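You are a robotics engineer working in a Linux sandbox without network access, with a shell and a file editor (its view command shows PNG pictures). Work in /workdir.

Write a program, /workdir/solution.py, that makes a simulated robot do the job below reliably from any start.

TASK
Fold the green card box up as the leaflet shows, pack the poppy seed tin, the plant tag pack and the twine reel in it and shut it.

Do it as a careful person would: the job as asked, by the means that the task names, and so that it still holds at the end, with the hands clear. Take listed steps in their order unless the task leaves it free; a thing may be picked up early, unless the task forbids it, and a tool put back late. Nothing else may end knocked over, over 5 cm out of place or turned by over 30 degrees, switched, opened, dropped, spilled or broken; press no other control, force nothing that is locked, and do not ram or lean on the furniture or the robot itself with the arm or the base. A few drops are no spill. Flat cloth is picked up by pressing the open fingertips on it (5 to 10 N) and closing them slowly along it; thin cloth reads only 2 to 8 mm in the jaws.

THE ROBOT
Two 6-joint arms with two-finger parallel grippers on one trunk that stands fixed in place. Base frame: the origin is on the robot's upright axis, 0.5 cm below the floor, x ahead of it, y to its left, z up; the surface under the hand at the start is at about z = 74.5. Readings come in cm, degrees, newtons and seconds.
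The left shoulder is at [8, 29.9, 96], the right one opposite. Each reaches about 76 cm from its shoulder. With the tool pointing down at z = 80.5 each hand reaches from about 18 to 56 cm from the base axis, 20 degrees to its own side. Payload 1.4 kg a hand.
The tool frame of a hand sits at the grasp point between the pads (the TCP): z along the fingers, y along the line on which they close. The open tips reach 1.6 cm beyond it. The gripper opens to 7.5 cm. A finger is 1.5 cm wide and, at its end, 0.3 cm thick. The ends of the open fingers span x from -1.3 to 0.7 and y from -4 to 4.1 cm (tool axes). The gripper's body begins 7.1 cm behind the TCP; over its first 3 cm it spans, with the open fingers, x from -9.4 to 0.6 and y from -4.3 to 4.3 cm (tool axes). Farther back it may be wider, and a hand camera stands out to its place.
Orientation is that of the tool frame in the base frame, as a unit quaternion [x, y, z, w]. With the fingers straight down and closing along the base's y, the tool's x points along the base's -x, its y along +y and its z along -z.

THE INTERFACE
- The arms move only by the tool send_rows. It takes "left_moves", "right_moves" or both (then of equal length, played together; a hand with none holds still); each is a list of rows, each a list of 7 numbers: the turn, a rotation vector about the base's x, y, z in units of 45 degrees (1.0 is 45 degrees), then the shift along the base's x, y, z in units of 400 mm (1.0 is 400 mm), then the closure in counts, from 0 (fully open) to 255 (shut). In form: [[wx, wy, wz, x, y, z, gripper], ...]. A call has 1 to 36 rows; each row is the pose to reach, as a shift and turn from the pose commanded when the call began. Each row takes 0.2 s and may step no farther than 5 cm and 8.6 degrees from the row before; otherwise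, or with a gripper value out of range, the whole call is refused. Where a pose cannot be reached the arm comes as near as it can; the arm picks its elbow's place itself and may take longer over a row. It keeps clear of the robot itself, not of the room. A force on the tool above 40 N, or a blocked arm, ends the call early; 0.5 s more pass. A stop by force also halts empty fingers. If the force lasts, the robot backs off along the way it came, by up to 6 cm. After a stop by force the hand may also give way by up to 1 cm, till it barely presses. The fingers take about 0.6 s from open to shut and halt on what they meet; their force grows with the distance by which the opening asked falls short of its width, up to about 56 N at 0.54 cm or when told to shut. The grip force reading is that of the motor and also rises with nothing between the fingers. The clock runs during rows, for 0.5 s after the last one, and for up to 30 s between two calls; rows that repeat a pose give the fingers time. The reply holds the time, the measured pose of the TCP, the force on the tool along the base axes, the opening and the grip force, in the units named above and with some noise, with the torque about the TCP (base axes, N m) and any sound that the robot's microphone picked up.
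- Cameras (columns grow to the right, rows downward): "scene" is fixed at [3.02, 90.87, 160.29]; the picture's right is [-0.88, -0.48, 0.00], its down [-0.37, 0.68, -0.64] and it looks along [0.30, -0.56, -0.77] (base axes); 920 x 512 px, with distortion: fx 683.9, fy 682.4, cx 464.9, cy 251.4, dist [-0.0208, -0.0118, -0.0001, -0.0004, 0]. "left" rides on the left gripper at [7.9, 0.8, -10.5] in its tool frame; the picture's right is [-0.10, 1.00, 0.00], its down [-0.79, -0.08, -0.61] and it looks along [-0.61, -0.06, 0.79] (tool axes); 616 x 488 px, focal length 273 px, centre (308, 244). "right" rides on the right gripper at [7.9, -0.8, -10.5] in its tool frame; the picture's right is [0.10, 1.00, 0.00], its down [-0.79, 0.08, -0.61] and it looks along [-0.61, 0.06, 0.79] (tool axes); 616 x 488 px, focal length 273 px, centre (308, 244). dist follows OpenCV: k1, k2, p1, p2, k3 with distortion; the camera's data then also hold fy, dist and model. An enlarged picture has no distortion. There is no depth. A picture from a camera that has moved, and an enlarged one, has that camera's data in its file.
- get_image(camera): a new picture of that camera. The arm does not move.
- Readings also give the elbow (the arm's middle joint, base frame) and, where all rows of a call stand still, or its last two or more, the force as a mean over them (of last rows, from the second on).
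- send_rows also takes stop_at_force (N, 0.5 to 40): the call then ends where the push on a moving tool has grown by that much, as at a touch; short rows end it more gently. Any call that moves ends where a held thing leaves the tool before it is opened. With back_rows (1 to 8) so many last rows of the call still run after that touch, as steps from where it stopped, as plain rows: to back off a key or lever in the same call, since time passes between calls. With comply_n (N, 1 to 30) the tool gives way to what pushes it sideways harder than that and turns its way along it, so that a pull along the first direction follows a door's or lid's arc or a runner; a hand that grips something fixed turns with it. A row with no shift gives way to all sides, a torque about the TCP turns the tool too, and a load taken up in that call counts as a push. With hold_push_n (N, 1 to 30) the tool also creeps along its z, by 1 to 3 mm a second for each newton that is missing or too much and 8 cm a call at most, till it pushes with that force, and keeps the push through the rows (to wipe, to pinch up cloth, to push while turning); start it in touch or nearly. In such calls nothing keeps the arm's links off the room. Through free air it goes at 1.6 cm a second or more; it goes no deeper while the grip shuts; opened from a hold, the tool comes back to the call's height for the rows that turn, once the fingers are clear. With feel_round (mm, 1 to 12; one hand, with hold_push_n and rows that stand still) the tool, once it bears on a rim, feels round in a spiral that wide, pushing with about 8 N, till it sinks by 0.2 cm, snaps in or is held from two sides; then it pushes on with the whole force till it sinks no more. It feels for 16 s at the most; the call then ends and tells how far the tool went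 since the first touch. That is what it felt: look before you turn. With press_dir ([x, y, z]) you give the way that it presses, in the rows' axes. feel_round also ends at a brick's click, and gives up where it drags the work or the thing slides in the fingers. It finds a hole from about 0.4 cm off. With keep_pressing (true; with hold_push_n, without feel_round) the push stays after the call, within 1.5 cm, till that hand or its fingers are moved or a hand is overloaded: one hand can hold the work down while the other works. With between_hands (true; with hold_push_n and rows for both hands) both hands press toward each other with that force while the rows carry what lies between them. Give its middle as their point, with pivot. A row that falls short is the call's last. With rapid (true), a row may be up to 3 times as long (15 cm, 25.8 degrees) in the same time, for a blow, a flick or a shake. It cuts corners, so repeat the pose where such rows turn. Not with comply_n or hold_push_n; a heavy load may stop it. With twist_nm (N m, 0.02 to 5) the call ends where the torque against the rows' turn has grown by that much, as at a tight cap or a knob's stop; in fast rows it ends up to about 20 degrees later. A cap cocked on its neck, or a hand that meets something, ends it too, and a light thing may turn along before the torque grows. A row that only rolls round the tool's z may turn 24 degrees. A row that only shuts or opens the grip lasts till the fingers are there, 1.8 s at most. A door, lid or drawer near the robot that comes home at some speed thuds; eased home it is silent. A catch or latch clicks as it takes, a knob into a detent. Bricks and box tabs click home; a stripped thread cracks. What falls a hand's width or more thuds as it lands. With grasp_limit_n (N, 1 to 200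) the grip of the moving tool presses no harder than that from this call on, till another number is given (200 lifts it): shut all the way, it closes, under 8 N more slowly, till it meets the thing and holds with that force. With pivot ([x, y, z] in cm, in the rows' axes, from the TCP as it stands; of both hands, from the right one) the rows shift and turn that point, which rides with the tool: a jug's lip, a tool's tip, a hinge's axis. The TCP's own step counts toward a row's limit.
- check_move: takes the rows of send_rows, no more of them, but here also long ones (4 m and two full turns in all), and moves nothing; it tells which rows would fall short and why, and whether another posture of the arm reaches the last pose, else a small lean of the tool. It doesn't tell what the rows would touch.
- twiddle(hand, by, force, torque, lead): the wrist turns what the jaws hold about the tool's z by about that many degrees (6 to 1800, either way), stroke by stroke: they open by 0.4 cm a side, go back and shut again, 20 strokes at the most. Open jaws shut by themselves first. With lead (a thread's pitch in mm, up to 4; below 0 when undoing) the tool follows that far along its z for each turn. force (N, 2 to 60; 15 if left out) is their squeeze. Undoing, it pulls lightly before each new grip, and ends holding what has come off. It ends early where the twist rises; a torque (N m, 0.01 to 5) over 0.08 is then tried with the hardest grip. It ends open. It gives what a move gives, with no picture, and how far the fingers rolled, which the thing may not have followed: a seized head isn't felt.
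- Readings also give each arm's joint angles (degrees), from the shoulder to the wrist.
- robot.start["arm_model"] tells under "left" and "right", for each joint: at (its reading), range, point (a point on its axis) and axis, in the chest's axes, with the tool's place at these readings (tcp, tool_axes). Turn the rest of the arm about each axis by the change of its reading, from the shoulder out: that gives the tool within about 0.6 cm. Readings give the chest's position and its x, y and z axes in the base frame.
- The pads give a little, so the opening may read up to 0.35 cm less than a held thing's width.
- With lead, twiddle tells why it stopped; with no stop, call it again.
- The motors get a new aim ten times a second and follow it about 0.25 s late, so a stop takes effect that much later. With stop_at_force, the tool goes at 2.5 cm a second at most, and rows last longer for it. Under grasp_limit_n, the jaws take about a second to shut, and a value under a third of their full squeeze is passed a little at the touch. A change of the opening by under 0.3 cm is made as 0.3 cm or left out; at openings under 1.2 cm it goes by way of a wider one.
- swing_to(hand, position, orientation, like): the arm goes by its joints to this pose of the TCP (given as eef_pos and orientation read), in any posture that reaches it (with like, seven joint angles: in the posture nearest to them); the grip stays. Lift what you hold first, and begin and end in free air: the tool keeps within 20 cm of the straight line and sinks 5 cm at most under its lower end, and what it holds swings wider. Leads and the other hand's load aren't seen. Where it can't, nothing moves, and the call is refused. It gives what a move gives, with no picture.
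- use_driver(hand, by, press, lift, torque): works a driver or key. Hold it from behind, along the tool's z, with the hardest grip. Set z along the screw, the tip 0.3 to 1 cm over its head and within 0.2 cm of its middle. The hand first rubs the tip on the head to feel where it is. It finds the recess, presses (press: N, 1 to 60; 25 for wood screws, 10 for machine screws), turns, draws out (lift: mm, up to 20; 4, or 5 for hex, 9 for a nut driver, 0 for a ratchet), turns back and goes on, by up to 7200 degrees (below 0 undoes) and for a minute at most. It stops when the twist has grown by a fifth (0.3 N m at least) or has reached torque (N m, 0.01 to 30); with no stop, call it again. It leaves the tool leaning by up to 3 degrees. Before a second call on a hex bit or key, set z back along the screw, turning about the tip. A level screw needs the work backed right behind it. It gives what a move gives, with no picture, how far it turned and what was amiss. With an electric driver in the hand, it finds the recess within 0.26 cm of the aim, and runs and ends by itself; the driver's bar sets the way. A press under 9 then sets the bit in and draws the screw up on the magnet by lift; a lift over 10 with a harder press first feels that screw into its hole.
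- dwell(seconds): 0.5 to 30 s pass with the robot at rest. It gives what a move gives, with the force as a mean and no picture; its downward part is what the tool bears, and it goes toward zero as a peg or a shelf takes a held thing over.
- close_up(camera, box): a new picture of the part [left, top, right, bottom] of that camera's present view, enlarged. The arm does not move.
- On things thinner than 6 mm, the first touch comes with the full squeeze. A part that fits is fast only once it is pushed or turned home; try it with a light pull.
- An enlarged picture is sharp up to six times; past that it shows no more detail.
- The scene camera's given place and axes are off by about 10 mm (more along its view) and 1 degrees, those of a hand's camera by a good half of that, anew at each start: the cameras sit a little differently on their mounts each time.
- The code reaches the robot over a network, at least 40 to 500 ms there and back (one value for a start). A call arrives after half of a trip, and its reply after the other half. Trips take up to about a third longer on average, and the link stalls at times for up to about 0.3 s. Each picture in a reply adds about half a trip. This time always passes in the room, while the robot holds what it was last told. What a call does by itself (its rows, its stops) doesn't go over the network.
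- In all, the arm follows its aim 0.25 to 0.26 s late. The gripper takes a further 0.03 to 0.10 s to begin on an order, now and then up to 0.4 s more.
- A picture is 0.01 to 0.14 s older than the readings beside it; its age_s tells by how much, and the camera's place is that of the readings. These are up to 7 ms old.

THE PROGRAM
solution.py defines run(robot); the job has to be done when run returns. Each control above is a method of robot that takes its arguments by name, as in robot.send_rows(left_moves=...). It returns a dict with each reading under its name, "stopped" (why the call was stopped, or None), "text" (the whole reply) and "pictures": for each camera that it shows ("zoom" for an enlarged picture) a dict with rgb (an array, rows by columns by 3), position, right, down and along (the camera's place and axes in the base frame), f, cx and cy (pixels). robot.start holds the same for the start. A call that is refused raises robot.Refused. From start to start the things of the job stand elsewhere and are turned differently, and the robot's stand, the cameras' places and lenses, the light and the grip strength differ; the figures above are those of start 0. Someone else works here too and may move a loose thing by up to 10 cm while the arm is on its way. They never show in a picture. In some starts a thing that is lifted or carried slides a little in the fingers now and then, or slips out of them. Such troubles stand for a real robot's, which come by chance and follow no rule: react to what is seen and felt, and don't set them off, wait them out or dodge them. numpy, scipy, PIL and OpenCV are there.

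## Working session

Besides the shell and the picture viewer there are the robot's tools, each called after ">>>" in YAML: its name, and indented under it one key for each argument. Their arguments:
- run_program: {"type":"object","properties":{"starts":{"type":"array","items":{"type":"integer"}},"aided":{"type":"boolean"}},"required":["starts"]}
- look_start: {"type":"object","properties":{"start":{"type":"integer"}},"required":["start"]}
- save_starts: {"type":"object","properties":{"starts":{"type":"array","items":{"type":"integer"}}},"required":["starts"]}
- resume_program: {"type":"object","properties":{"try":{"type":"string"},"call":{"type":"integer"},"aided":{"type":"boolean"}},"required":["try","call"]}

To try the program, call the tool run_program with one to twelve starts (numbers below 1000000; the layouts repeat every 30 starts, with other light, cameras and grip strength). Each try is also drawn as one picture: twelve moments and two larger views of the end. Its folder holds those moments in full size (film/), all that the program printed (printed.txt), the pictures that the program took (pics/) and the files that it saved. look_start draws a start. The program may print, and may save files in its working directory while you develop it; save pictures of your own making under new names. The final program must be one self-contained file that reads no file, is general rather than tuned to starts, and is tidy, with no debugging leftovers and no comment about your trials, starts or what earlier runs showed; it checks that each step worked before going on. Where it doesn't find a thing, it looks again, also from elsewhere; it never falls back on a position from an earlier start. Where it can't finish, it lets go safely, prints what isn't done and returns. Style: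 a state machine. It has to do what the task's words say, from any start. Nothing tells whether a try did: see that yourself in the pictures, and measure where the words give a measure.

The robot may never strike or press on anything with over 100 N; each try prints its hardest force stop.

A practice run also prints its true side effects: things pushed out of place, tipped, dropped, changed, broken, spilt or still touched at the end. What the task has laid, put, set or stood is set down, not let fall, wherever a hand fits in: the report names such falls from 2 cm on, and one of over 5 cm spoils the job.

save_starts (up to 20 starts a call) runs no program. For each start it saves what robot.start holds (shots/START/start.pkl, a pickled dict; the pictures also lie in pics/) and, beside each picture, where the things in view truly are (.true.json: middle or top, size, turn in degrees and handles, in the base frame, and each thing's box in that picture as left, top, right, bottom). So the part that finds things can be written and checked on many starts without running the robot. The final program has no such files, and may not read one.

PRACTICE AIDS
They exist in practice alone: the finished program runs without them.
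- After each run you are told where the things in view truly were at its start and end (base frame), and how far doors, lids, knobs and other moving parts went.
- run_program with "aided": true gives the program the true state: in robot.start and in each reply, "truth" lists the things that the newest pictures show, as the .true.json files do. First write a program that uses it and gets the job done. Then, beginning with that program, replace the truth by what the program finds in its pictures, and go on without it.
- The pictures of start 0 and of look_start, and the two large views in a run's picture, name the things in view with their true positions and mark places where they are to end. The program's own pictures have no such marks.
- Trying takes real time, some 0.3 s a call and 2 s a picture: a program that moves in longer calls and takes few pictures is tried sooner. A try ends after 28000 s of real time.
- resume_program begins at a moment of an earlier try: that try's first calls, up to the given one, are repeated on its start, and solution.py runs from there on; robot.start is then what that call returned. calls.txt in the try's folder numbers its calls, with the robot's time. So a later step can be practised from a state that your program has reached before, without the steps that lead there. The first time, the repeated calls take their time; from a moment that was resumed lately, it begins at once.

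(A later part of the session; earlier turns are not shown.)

```bash
cd /workdir; cat dev/job.py
```

```text
# ---------------------------------------------------------------- the job

SLOTS = {TIN: (2.6, 4.4), PACK: (-2.3, 0.0), REEL: (2.6, -4.2)}
LID_SHAPES = [{"back": 28, "lid": 1}, {"back": 49, "lid": 42}, {"back": 88, "lid": 80}, {"back": 88, "lid": 93}]


class Job(Dev):
    """The states of the job. Each returns the state to go on with: the next one only once its step is seen to be done."""

    def __init__(s, bot):
        super().__init__(bot)
        s.tray, s.tray_y, s.interrupted, s.presses = None, None, None, 0

    def reached(s, panel, angle):
        """Whether a crease stands at this angle; from now on each look measures it afresh."""
        s.shapes = [{panel: 2}, {panel: 45}]
        return s.box.angles[panel] > angle

    def find_blank(s):
        views = [View(s.bot.picture(camera)) for camera in ("scene", "left", "right")]
        s.box = search_box(views, Box(np.eye(3), np.array([0, 0, 74.5])))
        s.look(s.left)
        return s.find_tray

    def find_tray(s):
        """The goods lie in a row on the tray; the work keeps to the left of that row."""
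        s.goods = {}
        for name in (REEL, TIN):
            if name not in s.goods:
                s.spot(name, [s.box.p - 27 * Y if s.tray is None else s.tray, s.box.p - 33 * Y])
        reel, tin = s.goods[REEL].p, s.goods[TIN].p
        s.tray = (reel + tin) / 2
        s.tray_y = s.tray[1] + min(0.76 * abs(reel[1] - tin[1]), 1.6)
        s.traynote()
        return s.place_blank

    def place_blank(s):
        turn, place = -azimuth(s.box.R[:, 0]), np.array([36.5, s.tray_y + 23.8])
        if abs(turn) > 35:
            place = np.array([38, s.tray_y + 25])
        off = np.linalg.norm(place - s.box.p[:2])
        if s.calibrated and off < 1.6 and abs(turn) < 4 and s.box.p[1] > place[1] - 0.8:
            return s.right_side
        if not s.calibrated and off < 2.5 and abs(turn) < 8:
            return s.calibrate
        if math.hypot(*(s.box.p - shoulder("right"))[:2]) > 67 and off > 2:
            s.aside(s.right)
            s.drag([s.left], place, 0)
        else:
            s.drag([s.left, s.right], place, np.clip(turn, -40, 40))
        s.aside(s.right)
        s.look(s.left)
        return s.place_blank

    def calibrate(s):
        sightings = {arm: [] for arm in s.bot.arms}

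        def sight(arm, near):
            _, (view,), fitting, sought = fit_box([arm.view()], s.box, (0.001,) * 4, None, (3, 2), (40, 30, 20, 12, 8, 5, 3, 3, 3))
            if fitting > max(30, 0.3 * sought):
                sightings[arm].append((arm.q(), view, 14 * Z if near else view.R.T @ (s.box.p - view.p)))
        for arm in s.bot.arms:
            s.aim(arm, s.box.p)
            sight(arm, False)
            for (u, v, z), posture in CALIBRATION_POSES:
                inward = heading(homeward(arm.name, s.box.p))
                way, = s.within_reach(arm, lambda extra: [dict(p=s.box.at(u, v * arm.side, z) + inward * extra / 4, R=s.T(arm, *posture, extra), gap=7.5)], 46)
                arm.move(*s.travel(arm, way), rest=1)
                sight(arm, True)
            s.aside(arm)
            sight(arm, False)
        if min(map(len, sightings.values())) < 4:
            return s.find_blank
        s.box, misfit = calibrate(sightings, s.box)
        s.calibrated = misfit < 4
        s.calnote(misfit)
        s.look(s.left)
        return s.find_tray

    def raise_side(s, arm):
        """Prise a side's edge off the table and fold the side up."""
        panel = sided("side", arm.side)
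        for _ in range(3):
            if s.box.angles[panel] < 8:
                s.prise_side(arm)
        if s.box.angles[panel] >= 8:
            s.fold_side(arm)

    def right_side(s):
        if s.reached("side-", 70):
            return s.left_side
        s.hold(s.left, 1.5, 3, (160, 26, 97), 24, (0, -5))
        s.raise_side(s.right)
        return s.right_side

    def left_side(s):
        if s.reached("side+", 70):
            return s.left_front_ear
        s.hold(s.right, 1.5, 2.5, (170, 32, 96), 24, (0, 5))
        s.raise_side(s.left)
        return s.left_side

    def left_front_ear(s):
        if s.reached("fear+", 55):
            return s.right_front_ear
        s.slide(s.left, (44, s.tray_y + 20.5), 0)
        s.hold(s.right, 1.5, 2.5, (170, 32, 96), 24, (0, 5))
        s.fold_front_ear(s.left)
        return s.left_front_ear

    def right_front_ear(s):
        if s.reached("fear-", 55):
            return s.front_crease
        s.hold(s.left, 2.0, 4.0, (168, 24, 82), 27, (-7, 0))
        s.fold_front_ear(s.right)
        return s.right_front_ear

    def front_crease(s):
        if s.reached("front", 15):
            return s.front_wall
        s.let_go(s.left)
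        s.tilt_front(s.left)
        return s.front_crease

    def front_wall(s):
        s.shapes = [{"front": 52, "top": 52, "inner": 60}, {"front": 45, "top": 10, "inner": 5}]
        if s.box.angles["front"] < 75:
            s.hold(s.left, 4.5, 8.3, (173, 7, 263), 22, (-3, 0), 7.5)
            s.bot.clicks, s.presses = 0, 0
            s.roll_front(s.right)
        elif s.bot.clicks >= 2 or s.presses >= 2:
            s.box = s.box.but(dict.fromkeys(("front", "top", "inner", "fear+", "fear-"), 90))
            return s.left_back_ear
        else:
            s.hold(s.left, 3.5, 5.5, (173, 20, 90), 12)
        s.lock_front(s.right)
        s.presses += 1
        s.right.move(dict(p=s.box.at(-4, -12, 8)))
        s.aside(s.right)
        s.look(s.left)
        return s.front_wall

    def left_back_ear(s):
        if s.reached("bear+", 78):
            return s.right_back_ear
        s.slide(s.left, (35, s.tray_y + 21), 0)
        s.hold(s.right, -2.5, 4, (180, 28, 90), 10)
        s.fold_back_ear(s.left)
        return s.left_back_ear

    def right_back_ear(s):
        if s.reached("bear-", 78):
            return s.back_wall
        s.hold(s.left, -2.5, 4, (180, 28, 90), 10)
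        s.fold_back_ear(s.right)
        return s.right_back_ear

    def back_wall(s):
        if s.reached("back", 25):
            return s.left_wing
        s.let_go(s.left)
        s.tilt_back(s.left)
        return s.back_wall

    def left_wing(s):
        if s.reached("wing+", 80):
            return s.right_wing
        s.slide(s.left, (31.5, max(9, s.tray_y + 20)), 16)
        s.fold_flap(s.left, "wing+", (19.8, 11.2), -1, 157, 12, -50, 3 * Y)
        return s.left_wing

    def right_wing(s):
        if s.reached("wing-", 80):
            return s.lid_flap
        s.slide(s.left, (32.5, max(16, s.tray_y + 21)), -42)
        s.fold_flap(s.left, "wing-", (19.8, -11.2), 1, 157, -10, 0)
        return s.right_wing

    def lid_flap(s):
        if s.reached("tuck", 55):
            return s.pack_tin
        s.slide(s.left, (32.5, max(16, s.tray_y + 21)), -44)
        s.fold_flap(s.right, "tuck", (25.5, -4.5), 1, 130, -24, 8, sink=8)
        return s.lid_flap

    def packed(s, name):
        """Whether one of the goods is seen to lie in the box; if not, it is put there."""
        s.shapes = []
        s.slide(s.left, (35, max(10, s.tray_y + 19.5)), 0, 3)
        known = [s.goods[name].p] if name in s.goods else []
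        if s.leeway(s.spot(name, known + [s.tray, s.box.p, s.box.at(0, -13), s.box.at(-10, 0)])) > 0:
            return True
        there = s.free_place(name, SLOTS[name])
        arm, take, put = s.grips(name, there)
        s.pick_up(arm, name, take)
        s.put_down(arm, name, put)
        s.goods[name] = there
        s.aside(s.right)
        s.look(s.left)
        return False

    def pack_tin(s):
        return s.pack_tags if s.packed(TIN) else s.pack_tin

    def pack_tags(s):
        return s.pack_reel if s.packed(PACK) else s.pack_tags

    def pack_reel(s):
        return s.shut_lid if s.packed(REEL) else s.pack_reel

    def lid_turn(s):
        """How far the lid has come round from lying open: 180 degrees when it is shut."""
        return s.box.angles["back"] + s.box.angles["lid"]

    def shut_lid(s):
        s.shapes = LID_SHAPES
        if s.lid_turn() > 160:
            return s.finish if s.lid_turn() > 175 else s.press_home
        s.slide(s.left, (38, max(11.5, s.tray_y + 20)), 0, 1.5)
        s.aside(s.left)
        s.hold_front_wall(s.right)
        s.bring_lid_over(s.left)
        return s.tuck_flap

    def tuck_flap(s):
        entered = s.tuck_in(s.left)
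        s.leave_front_wall(s.right)
        if entered:
            s.free_flap(s.left)
            return s.press_home
        s.watch(s.right)
        s.hold_front_wall(s.right)
        return s.tuck_flap

    def press_home(s):
        s.press_lid(s.left)
        s.aside(s.right)
        s.look(s.left)
        return s.shut_lid

    def recover(s):
        """Get the hands free and see how things stand, then take the interrupted step up again."""
        s.release()
        if s.interrupted != "find_blank":
            for arm in sorted(s.bot.arms, key=lambda arm: (arm.tip()[0] - s.box.p)[1] * arm.side):
                s.aside(arm)
            s.look(s.left)
        return s.shut_lid if s.interrupted in ("tuck_flap", "press_home") else getattr(s, s.interrupted)

    def finish(s):
        s.park(s.left)
        s.park(s.right)
```

```bash
cd /workdir; cat dev/base.py dev/kin.py dev/model.py dev/arm.py dev/aid.py
```

```text
import collections
import contextlib
import copy
import math
import re

import cv2
import numpy as np
from scipy import ndimage
from scipy.optimize import least_squares
from scipy.spatial import cKDTree
from scipy.spatial.transform import Rotation as Rot

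X, Y, Z = np.eye(3)


def rotv(v):
    return cv2.Rodrigues(np.asarray(v, float))[0]


def rot(axis, deg):
    return rotv(np.asarray(axis, float) * math.radians(deg))


def logr(R):
    return Rot.from_matrix(R).as_rotvec()


def heading(deg):
    return np.array([math.cos(math.radians(deg)), math.sin(math.radians(deg)), 0.0])


def azimuth(v):
    return math.degrees(math.atan2(v[1], v[0]))


def tool(yaw, lean=0.0, toward=0.0):
    """Fingers down with the camera side toward azimuth yaw, the wrist then leaning toward an azimuth."""
    return rot(heading(toward + 90), lean) @ rot(Z, yaw) @ np.diag([1.0, -1.0, -1.0])


def inside(poly, pts):
    a = np.asarray(poly)[None]
    b, p = np.roll(a, -1, 1), pts[:, None]
    spans = (a[..., 1] > p[..., 1]) != (b[..., 1] > p[..., 1])
    x = a[..., 0] + (p[..., 1] - a[..., 1]) * (b[..., 0] - a[..., 0]) / (b[..., 1] - a[..., 1] + 1e-12)
    return (spans & (p[..., 0] < x)).sum(1) % 2 == 1


# ---------------------------------------------------------------- the arms' geometry

SIDE = {"left": 1.0, "right": -1.0}
LOW = np.array([-148.0, -88, 2, -88, 2, -118])
HIGH = np.array([173.0, 118, 175, 88, 178, 118])
COLLAR, UPPER_ARM, WRIST = 2.0, 26.4, 7.4
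FOREARM, HAND = np.array([24.5, 0, 6.0]), np.array([16.63, 0, -4.4])
STRAIGHT = np.array([0, 0, 90, 0, 90, 0])
FLANGE = rot(Y, 90)


def shoulder(hand):
    return np.array([6.0, 30 * SIDE[hand], 96])


def joints_of(reading, hand):
    return np.delete(np.array(reading[hand + "_joint angles"], float), 2)


def fk(hand, q, full=False):
    """The tool's place and axes at these joint angles; if full, also a point and the axis of every joint."""
    side, a, root = SIDE[hand], q - STRAIGHT, shoulder(hand)
    R = rot(Z, -side * a[0])
    points, across = [root, root + R[:, 0] * COLLAR], R[:, 1]
    for angle, link in zip(a[1:4], (UPPER_ARM * Z, FOREARM, WRIST * X)):
        R = R @ rot(Y, angle)
        points.append(points[-1] + R @ link)
    upright = side * R[:, 2]
    R = R @ rot(Z, side * a[4]) @ rot(X, -side * a[5])
    pose = points[-1] + R @ HAND, R @ FLANGE
    if full:
        return (*pose, np.array(points + points[-1:]), np.array([-side * Z, across, across, across, upright, -side * R[:, 0]]))
    return pose


def ik(hand, p, T):
    """Joint angles for a tool pose (None beyond reach) and the least margin to a joint's limit, in degrees."""
    side, forearm = SIDE[hand], np.linalg.norm(FOREARM)
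    wrist = p - T @ FLANGE.T @ HAND - shoulder(hand)
    R = rot(Z, -azimuth(wrist)) @ T @ FLANGE.T
    pitch = (math.atan2(-R[2, 0], R[0, 0]) + math.pi / 2) % (2 * math.pi) - math.pi / 2
    swivel, roll = math.asin(np.clip(R[1, 0], -1, 1)), math.atan2(-R[1, 2], R[1, 1])
    out, up = math.hypot(*wrist[:2]) - COLLAR - WRIST * math.cos(pitch), wrist[2] + WRIST * math.sin(pitch)
    cosine = (out ** 2 + up ** 2 - UPPER_ARM ** 2 - forearm ** 2) / (2 * UPPER_ARM * forearm)
    if abs(cosine) >= 1:
        return None, -10 - 3 * abs(math.hypot(out, up) - UPPER_ARM - forearm)
    bend = math.acos(cosine)
    lift = math.atan2(out, up) - math.atan2(forearm * math.sin(bend), UPPER_ARM + forearm * cosine)
    elbow = bend - math.atan2(FOREARM[0], FOREARM[2])
    q = np.r_[-side * azimuth(wrist), np.degrees([lift, elbow, pitch - lift - elbow, side * swivel, -side * roll])] + STRAIGHT
    return q, min(np.min(q - LOW), np.min(HIGH - q), 0.3 * (math.degrees(bend) - 8))


def homeward(hand, p):
    """The heading from p to the hand's shoulder."""
    return azimuth(shoulder(hand) - p)

# ---------------------------------------------------------------- the box
# Its frame: u from the front wall toward the lid, v to the left, z up. "+" marks a left panel and "-" a right one.

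HALF = 0.15  # half the card's thickness


def mirror(poly):
    return [(u, -v) for u, v in poly][::-1]


def both(half):
    return half + mirror(half)


SIDE_WALL = [(6.32, 9.66), (6.32, 14.39), (-6.32, 14.39), (-6.32, 9.66)]
FRONT_EAR = [(-6.32, 10.01), (-6.32, 14.19), (-10.25, 14.19), (-12.23, 13.17), (-12.23, 10.01)]
BACK_EAR = [(11.7, 10.01), (11.7, 13.22), (9.7, 14.2), (6.32, 14.2), (6.32, 10.01)]
WING = [(22.97, 9.24), (21.44, 13.17), (16.25, 13.17), (14.83, 12.49), (13.57, 11.71), (12.65, 10.87), (12.14, 10.01), (11.96, 9.24)]
# name: parent, a point of the crease, its axis, outline (counter-clockwise, in the flat blank)
PANELS = {
    "base": (None, None, None, both([(6.66, 9.66), (-6.66, 9.66)])),
    "side+": ("base", (0, 9.66), (1, 0), SIDE_WALL),
    "side-": ("base", (0, -9.66), (-1, 0), mirror(SIDE_WALL)),
    "fear+": ("side+", (-6.32, 0), (0, 1), FRONT_EAR),
    "fear-": ("side-", (-6.32, 0), (0, 1), mirror(FRONT_EAR)),
    "bear+": ("side+", (6.32, 0), (0, -1), BACK_EAR),
    "bear-": ("side-", (6.32, 0), (0, -1), mirror(BACK_EAR)),
    "front": ("base", (-6.66, 0), (0, 1), both([(-6.66, 9.8), (-11.36, 9.8)])),
    "top": ("front", (-11.36, 0), (0, 1), both([(-11.36, 9.38), (-12.04, 9.35)])),
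    "inner": ("top", (-12.04, 0), (0, 1), both([(-12.04, 9.35), (-16.41, 9.07), (-16.41, 7.04), (-16.71, 6.89), (-16.71, 3.74), (-16.41, 3.57)])),
    "back": ("base", (6.66, 0), (0, -1), both([(11.37, 9.66), (6.66, 9.66)])),
    "lid": ("back", (11.37, 0), (0, -1), both([(23.71, 9.24), (11.37, 9.24)])),
    "wing+": ("lid", (0, 9.24), (1, 0), WING),
    "wing-": ("lid", (0, -9.24), (-1, 0), mirror(WING)),
    "tuck": ("lid", (23.71, 0), (0, -1), both([(27.53, 7.61), (23.71, 8.75)])),
}
NAMES = list(PANELS)


def chain(name):
    return [name] + chain(PANELS[name][0]) if PANELS[name][0] else []


HANGS_ON = np.array([[crease in chain(name) for crease in NAMES] for name in NAMES])


class Box:
    """Pose of the base panel and the angle of every crease."""

    def __init__(self, R, p, angles=None):
        self.R, self.p = R, p
        self.angles = dict(angles or dict.fromkeys(PANELS, 0.0))

    def but(self, angles, keep="base"):
        """The box with some creases at other angles while one panel keeps its place."""
        shape = Box(np.eye(3), np.zeros(3), {**self.angles, **angles})
        (R0, p0), (R1, p1) = self.frame(keep), shape.frame(keep)
        return Box(R0 @ R1.T, p0 - R0 @ R1.T @ p1, shape.angles)

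    def moved(self, shift=0.0, turn=0.0):
        return Box(rot(Z, turn) @ self.R, self.p + shift, self.angles)

    def at(self, u, v, z=0.0):
        return self.p + self.R @ [u, v, z]

    def frame(self, name):
        """Turn and shift that take a point of the flat blank to where this panel has it."""
        parent, point, axis, _ = PANELS[name]
        if parent is None:
            return self.R, self.p
        R, p = self.frame(parent)
        turn, c = rot([*axis, 0], self.angles[name]), np.array([*point, 0.0])
        return R @ turn, p + R @ (c - turn @ c)

    def on(self, name, u, v, z=0.0):
        R, p = self.frame(name)
        return p + R @ [u, v, z]

    def surface(self, name):
        """Points all over a panel."""
        poly, (R, p) = np.array(PANELS[name][3]), self.frame(name)
        grid = np.stack(np.meshgrid(*(np.linspace(low + 0.01, high - 0.01, 2 + int(3 * (high - low))) for low, high in zip(poly.min(0), poly.max(0)))), -1).reshape(-1, 2)
        return p + grid[inside(poly, grid)] @ R[:, :2].T

    def creases(self):
        """Axis and a point of every panel's crease."""
        rows = [(self.frame(name)[0] @ [*axis, 0], self.on(name, *point)) if point else (Z, self.p) for name, (_, point, axis, _) in PANELS.items()]
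        return map(np.array, zip(*rows))

# ---------------------------------------------------------------- driving the arms

TIP = np.array([0.15, 0.0, 1.55])  # between the fingers' ends, in the tool's frame; all ways are planned for this point
TIP_MARKS = np.array([[0.68, -3.85, 1.52], [0.68, 3.85, 1.52]])  # the corners of the open fingers that the camera sees
LAG = np.array([0.2, 1.2, 0.8, 0.7, 0.65, 0.85])  # degrees by which friction holds each joint back
SAG = np.array([0, 0, 0.4, -0.1, 0, 0])
STIFF = np.array([73.0, 73, 73, 9.1, 9.1, 9.1])  # N m per radian
CAM_R = {hand: Rot.from_matrix([[-0.0974 * side, 0.9952, 0], [-0.787, -0.0768 * side, -0.6122], [-0.6093, -0.0597 * side, 0.7907]]).as_matrix().T
         for hand, side in SIDE.items()}
CAM_P = {hand: np.array([7.9, 0.785 * side, -10.39]) for hand, side in SIDE.items()}


def finger_surface():
    """Points on the finger whose pad faces -y, from the middle of the pad's end."""
    pts = []
    for depth in np.arange(0, 7.01, 0.2):
        back = np.interp(depth, [0, 2, 4, 6, 7], [-0.4, -1.6, -3.0, -6.0, -9.4])
        thick = np.interp(depth, [0, 2.5, 6.5], [0.28, 0.7, 2.5])
        for x in np.linspace(back, 0.6, 3 + int(2 * (0.6 - back))):
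            pts += [(x - TIP[0], 0, -depth), (x - TIP[0], thick, -depth)]
    return np.array(pts)


FINGER = finger_surface()
HAND_HULL = np.vstack([np.mgrid[-9.4:0.7:1.25, -4.3:4.4:1.07, -7.1:-7].reshape(3, -1).T,  # the gripper's body and its camera
                       np.mgrid[6.4:10.9:1.1, -2.2:2.3:1.1, -13.6:-9.1:1.1].reshape(3, -1).T]) - TIP


class Trouble(Exception):
    """A step cannot go on as planned."""


class OutOfReach(Trouble):
    """A planned move is beyond the arm; nothing has moved."""


class Arm:
    """One arm: where its fingertips truly are, and the commands that take them along a way with a given push."""

    def __init__(s, bot, name):
        s.bot, s.name, s.side = bot, name, SIDE[name]
        s.off, s.mount = np.zeros(6), np.zeros(6)  # errors of the joint readings and of the camera's mount
        s.cmd, s.stopped = (*s.measured(), 255 * max(0, 1 - s.opening() / 7.5)), False
        s.restart()

    def opening(s):
        return s.bot.last[s.name + "_opening"]

    def measured(s):
        r = s.bot.last
        return np.array(r[s.name + "_eef_pos"], float), Rot.from_quat(r[s.name + "_orientation"]).as_matrix()

    def restart(s):
        """Plan on from where the arm has got to."""
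        s.aim, s.gap, s.way, s.force = s.q(), 7.5 * (1 - s.cmd[2] / 255), np.zeros(6), np.zeros(3)

    def settle(s):
        """After a stop the pose that the robot counts rows from is known only roughly; a swing to it makes it exact again."""
        if s.stopped:
            pose = dict(position=s.cmd[0].tolist(), orientation=Rot.from_matrix(s.cmd[1]).as_quat().tolist())
            with contextlib.suppress(s.bot.robot.Refused):
                s.bot.last = s.bot.call("swing_to", hand=s.name, like=[*map(float, s.bot.last[s.name + "_joint angles"])], **pose)
                s.stopped = bool(s.bot.last["stopped"])

    def q(s):
        return joints_of(s.bot.last, s.name)

    def tip(s, q=None):
        p, T = fk(s.name, (s.q() if q is None else q) + s.off)
        return p + T @ TIP, T

    def target(s):
        return s.tip(s.aim)

    def camera(s, q=None, off=None, mount=None):
        off = s.off if off is None else off
        m = s.mount if mount is None else mount
        p, T = fk(s.name, (s.q() if q is None else q) + off)
        return T @ rotv(np.radians(m[:3])) @ CAM_R[s.name], p + T @ (CAM_P[s.name] + m[3:])

    def view(s):
        return View(s.bot.picture(s.name), *s.camera())

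    def margin(s, p, T):
        q, m = ik(s.name, p - T @ TIP, T)
        return m if q is None else min(m, np.min(q - s.off - LOW), np.min(HIGH - q + s.off))

    def solve(s, p, T):
        if s.margin(p, T) < -2:
            raise OutOfReach(f"the {s.name} hand cannot reach {np.round(p)}")
        return ik(s.name, p - T @ TIP, T)[0] - s.off

    def plan(s, ways, step=2.5, turn=5.5):
        """Rows (joints, gap, force) through waypoints with p, R, gap, force; 'swing' goes by the joints."""
        q, gap, force, rows = s.aim, s.gap, s.force, []
        for w in ways:
            p, R = s.tip(q)
            p1, R1, gap1, force1 = w.get("p", p), w.get("R", R), w.get("gap", gap), np.array(w.get("force", force), float)
            rv, q1 = logr(R1 @ R.T), s.solve(p1, R1)
            n = max(w.get("n", 1), np.linalg.norm(p1 - p) / step, math.degrees(np.linalg.norm(rv)) / turn)
            if w.get("swing"):
                n = max(n / 1.3, np.abs(q1 - q).max() / 7, 1)
            n = math.ceil(n - 1e-6)
            for t in np.arange(1, n + 1) / n:
                qt = q + (q1 - q) * t if w.get("swing") else s.solve(p + (p1 - p) * t, rotv(rv * t) @ R)
                rows.append((qt, gap + (gap1 - gap) * t, force + (force1 - force) * t))
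                s.bot.planned(s, rows[-1], w)
            q, gap, force = q1, gap1, force1
        return rows

    def command(s, q, gap, force):
        """The pose to ask for so that the soft joints come to q and push with that force."""
        s.way = np.clip(s.way + (q - s.aim) / 0.15, -1, 1)
        s.aim, s.gap, s.force = q, gap, force
        p, T, points, axes = fk(s.name, q, True)
        torque = (axes * np.cross(p + T @ TIP - points, force)).sum(1) / 100
        asked = q - SAG + LAG * s.way + np.degrees(torque / STIFF)
        return (*fk(s.name, np.clip(asked, LOW + 0.5, HIGH - 0.5)), 255 * (1 - gap / 7.5))

    def shortfall(s, along, free):
        """The push that is missing to bring the fingertips to their target."""
        p, T, points, axes = fk(s.name, s.aim, True)
        J = np.cross(axes, p + T @ TIP - points)
        J, error = J @ along * free, (s.target()[0] - s.tip()[0]) @ along * free
        return np.linalg.solve((J.T / STIFF) @ J / 100 + 0.02 * np.eye(3), error)

    def move(s, *ways, step=2.5, turn=5.5, **options):
        s.bot.play({s: s.plan(ways, step, turn)}, **options)


class Bot:
    """The link to the robot."""

    def __init__(s, robot):
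        s.robot, s.last, s.clicks = robot, robot.start, 0
        s.arms = s.left, s.right = Arm(s, "left"), Arm(s, "right")

    def planned(s, arm, row, way):
        pass

    def call(s, name, **args):
        reply = getattr(s.robot, name)(**args)
        s.clicks += reply.get("text", "").count("click")
        return reply

    def rows(s, steps):
        return {arm.name + "_moves": [[*map(float, logr(R @ arm.cmd[1].T) * 4 / math.pi), *map(float, (p - arm.cmd[0]) / 40), float(np.clip(grip, 0, 255))]
                                      for p, R, grip in (step[arm] for step in steps)] for arm in steps[0]}

    def cleared(s, steps):
        """The steps, bent outward where an arm would come too near the robot itself."""
        for _ in range(6):
            text = s.call("check_move", **s.rows(steps))["text"]
            short = {arm: [int(n) for rows in re.findall(arm.name + r" hand would fall short: row ([\d, ]*\d)", text) for n in rows.split(",")] for arm in steps[0]}
            if not any(short.values()):
                return steps
            for arm, rows in short.items():
                for i, step in enumerate(steps, 1):
                    share = max([0] + [1 - abs(i - row) / 5 for row in rows])
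                    step[arm] = (step[arm][0] + 0.6 * share * heading(35 * arm.side), *step[arm][1:])
        raise Trouble("the way is not free: " + text)

    def play(s, plans, rest=0, **options):
        """Send planned rows. Card that springs from between the fingers ends a call; the rest is then sent anew."""
        goals = [{arm: arm.command(*rows[min(i, len(rows) - 1)]) for arm, rows in plans.items()} for i in range(max(map(len, plans.values())) + rest)]
        while goals:
            steps, last = [], {arm: arm.cmd for arm in goals[0]}
            for goal in goals:
                change = {arm: (goal[arm][0] - p, logr(goal[arm][1] @ R.T), goal[arm][2] - grip) for arm, (p, R, grip) in last.items()}
                n = math.ceil(max(max(1, np.linalg.norm(dp) / 4.3, math.degrees(np.linalg.norm(dr)) / 8.2) for dp, dr, _ in change.values()) - 1e-6)
                for t in np.arange(1, n + 1) / n:
                    steps.append({arm: (last[arm][0] + dp * t, rotv(dr * t) @ last[arm][1], last[arm][2] + dg * t) for arm, (dp, dr, dg) in change.items()})
                last = goal
            part, goals = s.cleared(steps[:36]), steps[36:]
            s.last = s.call("send_rows", **s.rows(part), **options)
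            for arm, cmd in part[-1].items():
                arm.cmd = cmd
            if s.last["stopped"]:
                row = re.search(r"row (\d+).*left the tool", s.last["stopped"])
                if row:
                    goals, options = [{arm: step.get(arm, arm.cmd) for arm in s.arms} for step in steps[min(int(row[1]), len(steps) - 1):]], {}
                for arm in s.arms:
                    arm.cmd, arm.stopped = (*arm.measured(), arm.cmd[2]), True
                if not row:
                    raise Trouble(s.last["stopped"])

    def wait(s, seconds):
        s.last = s.call("dwell", seconds=seconds)

    def picture(s, camera):
        return s.call("get_image", camera=camera)["pictures"][camera]
import pickle, builtins, time
TRUE = {'left side': 'side+', 'right side': 'side-', 'left front ear': 'fear+', 'right front ear': 'fear-', 'left back ear': 'bear+', 'right back ear': 'bear-', 'front wall': 'front', 'wall top': 'top', 'inner wall': 'inner', 'back wall': 'back', 'lid': 'lid', 'left lid wing': 'wing+', 'right lid wing': 'wing-', 'lid flap': 'tuck', 'tuck': 'tuck'}
LOG = []; SEEN = {}; SAVES = {}; LOOKS = []; DRY = False
def print(*a):
    if not DRY:
        with open('notes.txt', 'a') as f: builtins.print(*a, file=f)
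    if a and a[0] in ('END',): builtins.print(*a)
def truth_box(truth):
    T = {t['name']: t for t in truth}
    if 'green card box' not in T: return None
    ref = {'left side': (0, 9.66), 'right side': (0, -9.66), 'front wall': (-6.66, 0), 'back wall': (6.66, 0)}
    A = [(0, 0)]; B = [T['green card box']['centre']]
    for k, v in ref.items():
        if 'green card box ' + k in T: A.append(v); B.append(T['green card box ' + k]['pivot'])
    A = np.array(A, float); B = np.array(B); a = A - A.mean(0); b = B[:, :2] - B[:, :2].mean(0)
    yaw = math.atan2((a[:, 0] * b[:, 1] - a[:, 1] * b[:, 0]).sum(), (a * b).sum()) if len(A) > 2 else math.radians(T['green card box']['yaw'] + 90)
    z = (B[:, 2].mean() + np.mean(T['green card box']['foot_top_z'])) / 2
    return Box(rotv(Z * yaw), np.r_[B[:, :2].mean(0) - rotv(Z * yaw)[:2, :2] @ A.mean(0), z], {**dict.fromkeys(PANELS, 0.), **{TRUE[t['name'][15:]]: t['now'] for t in truth if t['name'][15:] in TRUE}})
class DevBot(Bot):
    n = 0; truth = []; tag = ''; npic = 0
    def call(s, name, **args):
        r = Bot.call(s, name, **args); s.n += 1
        if name == 'check_move':
            if 'short' in r['text'] and SEEN.get('chk') != s.n - 1: print('CHECK', s.n, r['text'][:130])
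            SEEN['chk'] = s.n
            return r
        if r.get('truth'): s.truth = list({**{t['name']: t for t in s.truth}, **{t['name']: t for t in r['truth']}}.values())
        s.npic += name == 'get_image'
        LOG.append((s.n, name, s.tag, {k: v for k, v in r.items() if k != 'pictures'}, {c: {a: b for a, b in p.items() if a != 'rgb'} for c, p in (r.get('pictures') or {}).items()} if name == 'get_image' else {},
                    {a.name: dict(q=joints_of(r, a.name) if a.name + '_joint angles' in r else a.q(), aim=a.aim, off=a.off, mount=a.mount, gap=a.gap) for a in s.arms}))
        extra = [l for l in r.get('text', '').split('\n') if l and 'joints allow' not in l and not l.startswith(('time_s', 'left_', 'right_', 'chest', 'stops so far'))]
        if extra and name in ('send_rows', 'dwell'): print('TEXT', s.n, str(extra).replace('; the commanded pose is now the measured one', '').replace('the held thing left the tool', 'left'))
        return r
    def angles(s):
        return {TRUE.get(t['name'][15:], t['name']): t['now'] for t in s.truth if 'now' in t}
class Dev(Moves):
    shift = (np.eye(3), np.zeros(3))
    def note(s, tag, arm):
        if DRY: return
        p = s.box.R.T @ (arm.tip()[0] - s.box.p); e = s.box.R.T @ (arm.tip()[0] - arm.target()[0]); r = s.bot.last
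        b = [t for t in s.bot.truth if t['name'] == 'green card box']
        now = {k: round(v) for k, v in s.bot.angles().items()}
        if b: now['box'] = (*b[0]['centre'][:2], b[0]['yaw'] + 90, b[0]['tilt'])
        ch = ['%s %s' % kv for kv in now.items() if SEEN.get(kv[0], 0) != kv[1]]; SEEN.update(now)
        print(s.bot.n, tag, arm.name[0], p.round(1), 'e', e.round(1), 'F', np.round(r[arm.name + '_ft_force']).astype(int), 'g', r[arm.name + '_opening'], *ch)
    def calnote(s, misfit):
        t = truth_box(s.bot.truth)
        if t: s.shift = s.box.R @ t.R.T, s.box.p - t.p
        print('CAL', round(misfit, 2), s.shift[1].round(2), round(azimuth(s.shift[0][:, 0]), 1), [np.r_[a.off, a.mount].round(1) for a in s.bot.arms])
    def see(s, views, pose, shapes):
        if DRY:
            s.box = s.box.but({k: 14 for sh in shapes for k in sh if 'side' in k and not s.box.angles[k]}); return True
        prior = s.box
        box, share = locate_box(views, s.box, pose, (0.3, 0.15) if s.calibrated else (3, 0.7), shapes)
        t = truth_box(s.bot.truth); msg = ''; loose = {k for sh in shapes for k in sh}
        if t:
            t = Box(s.shift[0] @ t.R, t.p + s.shift[1], t.angles)
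            msg = 'err %s %.1f %s' % ((box.p - t.p)[:2].round(1), azimuth((box.R @ t.R.T)[:, 0]), ' '.join('%s %.0f/%.0f' % (k, box.angles[k], t.angles[k]) for k in NAMES if k in loose or abs(box.angles[k] - t.angles[k]) > 5))
        LOOKS.append(dict(tag=s.bot.tag, npic=s.bot.npic, cams=[(v.R, v.p, v.f) for v in views], prior=vars(prior), true=t and vars(t), pose=pose, loose=shapes, cal=s.calibrated))
        print(s.bot.n, 'LOOK', len(LOOKS) - 1, '%.2f' % share, box.p[:2].round(1), round(azimuth(box.R[:, 0])), msg or ' '.join('%s %.0f' % (k, box.angles[k]) for k in NAMES if k in loose or abs(box.angles[k] - prior.angles[k]) > 5))
        if CHEAT and s.calibrated:
            s.box = Box(t.R, np.r_[t.p[:2], s.box.p[2]], {k: (v or .01) if box.angles[k] else 0. for k, v in t.angles.items()}); return True
        if share > .45: s.box = box
        return share > .45
    def rather(s, box):
        if DRY: return True
        views = [arm.view() for arm in s.bot.arms]
        m = [[round(mismatch(b, [v])) for v in views] for b in (box, s.box)]; print('RATHER', m)
        return sum(m[0]) < sum(m[1])
    def goodnote(s, found):
        T = {t['name']: t for t in s.bot.truth}
        if not DRY: print(s.bot.n, 'GOODS', np.round(SCORES, 1), *['%s %s%s' % (n[-4:], (s.box.R.T @ (g.p - s.box.p))[:2].round(1), ' e%s' % (g.p - T[n]['centre'] - s.shift[1])[:2].round(1) if n in T else '') for n, g in found.items()])
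    def gripnote(s, arm, lean, take, put):
        print('GRIP', arm.name, lean, *['%.1f yaw %.0f' % (w[0], azimuth(w[1]['R'][:, 0])) for w in (take, put)], (s.box.R.T @ (put[1]['p'] - s.box.p)).round(1))
    def traynote(s):
        if s.bot.truth: print('TRAY', round(s.tray_y, 1), round(s.true_tray(), 1))
    def true_thing(s, name):
        t = [t for t in s.bot.truth if t['name'] == name]
        t = t[0] if t else dict(centre=[{'t': 57, 'po': 41, 'pl': 49}[name[:1 + (name[0] == 'p')]], s.tray_y, 0], size=[3.5 if 'tag' in name else 5] * 2, yaw=-90, foot_top_z=[s.box.p[2] + .25, 0])
        return np.r_[t['centre'][:2], t['foot_top_z'][0]] + s.shift[1], min(t['size'][:2]), t['yaw'] + 90 if 'tag' in name else None
    def true_tray(s):
        P = np.array([s.true_thing(n)[0][:2] for n in SLOTS]); return np.polyval(np.polyfit(*P.T, 1), P[:, 0].mean() + np.array([-13, 13])).max()
    def save(s, name, k):
        st = dict(name=name, n=s.bot.n, clicks=s.bot.clicks, box=s.box and vars(s.box), holder=s.holder and s.holder.name, extra={k: v for k, v in vars(s).items() if k not in ('bot', 'box', 'holder', 'left', 'right', 'goods', 'carrying')}, goods={k: tuple(v) for k, v in s.goods.items()}, carrying=s.carrying and (s.carrying[0].name, s.carrying[1]),
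                  arms={a.name: {k: v for k, v in vars(a).items() if k != 'bot'} for a in s.bot.arms}, truth=s.bot.truth, last={k: v for k, v in s.bot.last.items() if k != 'pictures'})
        SAVES[name + (str(k) if k > 1 else '')] = pickle.dumps(st); s.bot.tag = name; print('==', name, k, s.bot.n, 't', s.bot.last.get('time_s'))
    def load(s, st):
        s.box = Box(**st['box']); s.bot.n = st['n']; s.bot.clicks = st['clicks']; s.bot.truth = st['truth']; vars(s).update(st['extra']); s.goods = {k: Thing(*v) for k, v in st['goods'].items()}; s.carrying = st['carrying'] and (getattr(s, st['carrying'][0]), st['carrying'][1]); s.holder = st['holder'] and getattr(s, st['holder'])
        for a in s.bot.arms: vars(a).update(st['arms'][a.name])
def run(robot):
    np.set_printoptions(suppress=True, linewidth=200)
    if RESUME:
        st = pickle.loads(bytes.fromhex(RESUME)); robot.start = {**st['last'], **robot.start}
        s = Job(DevBot(robot)); s.load(st); state = getattr(s, st['name'])
    else:
        s = Job(DevBot(robot)); s.bot.truth = robot.start.get('truth', []); state = s.find_blank
    if DRY: state = DRY(s)
    tries = {}
    try:
        while state:
            name = state.__name__; tries[name] = tries.get(name, 0) + 1
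            s.save(name, tries[name])
            if name == UNTIL: break
            if tries[name] > {'place_blank': 14, 'recover': 8}.get(name, 5): print('FAIL', name); break
            try:
                state = state()
            except (Trouble, robot.Refused) as e:
                if DRY: raise
                print('FAIL', name, s.bot.n, repr(e)[:200])
                if name != 'recover': s.interrupted = name
                state = s.recover
        print('END', {k: v for k, v in tries.items() if v > 2 or k == 'recover'}, name)
    finally:
        if not DRY:
            for n, d in (('log', LOG), ('saves', SAVES), ('looks', LOOKS)): pickle.dump(d, open(n + '.pkl', 'wb'))
```

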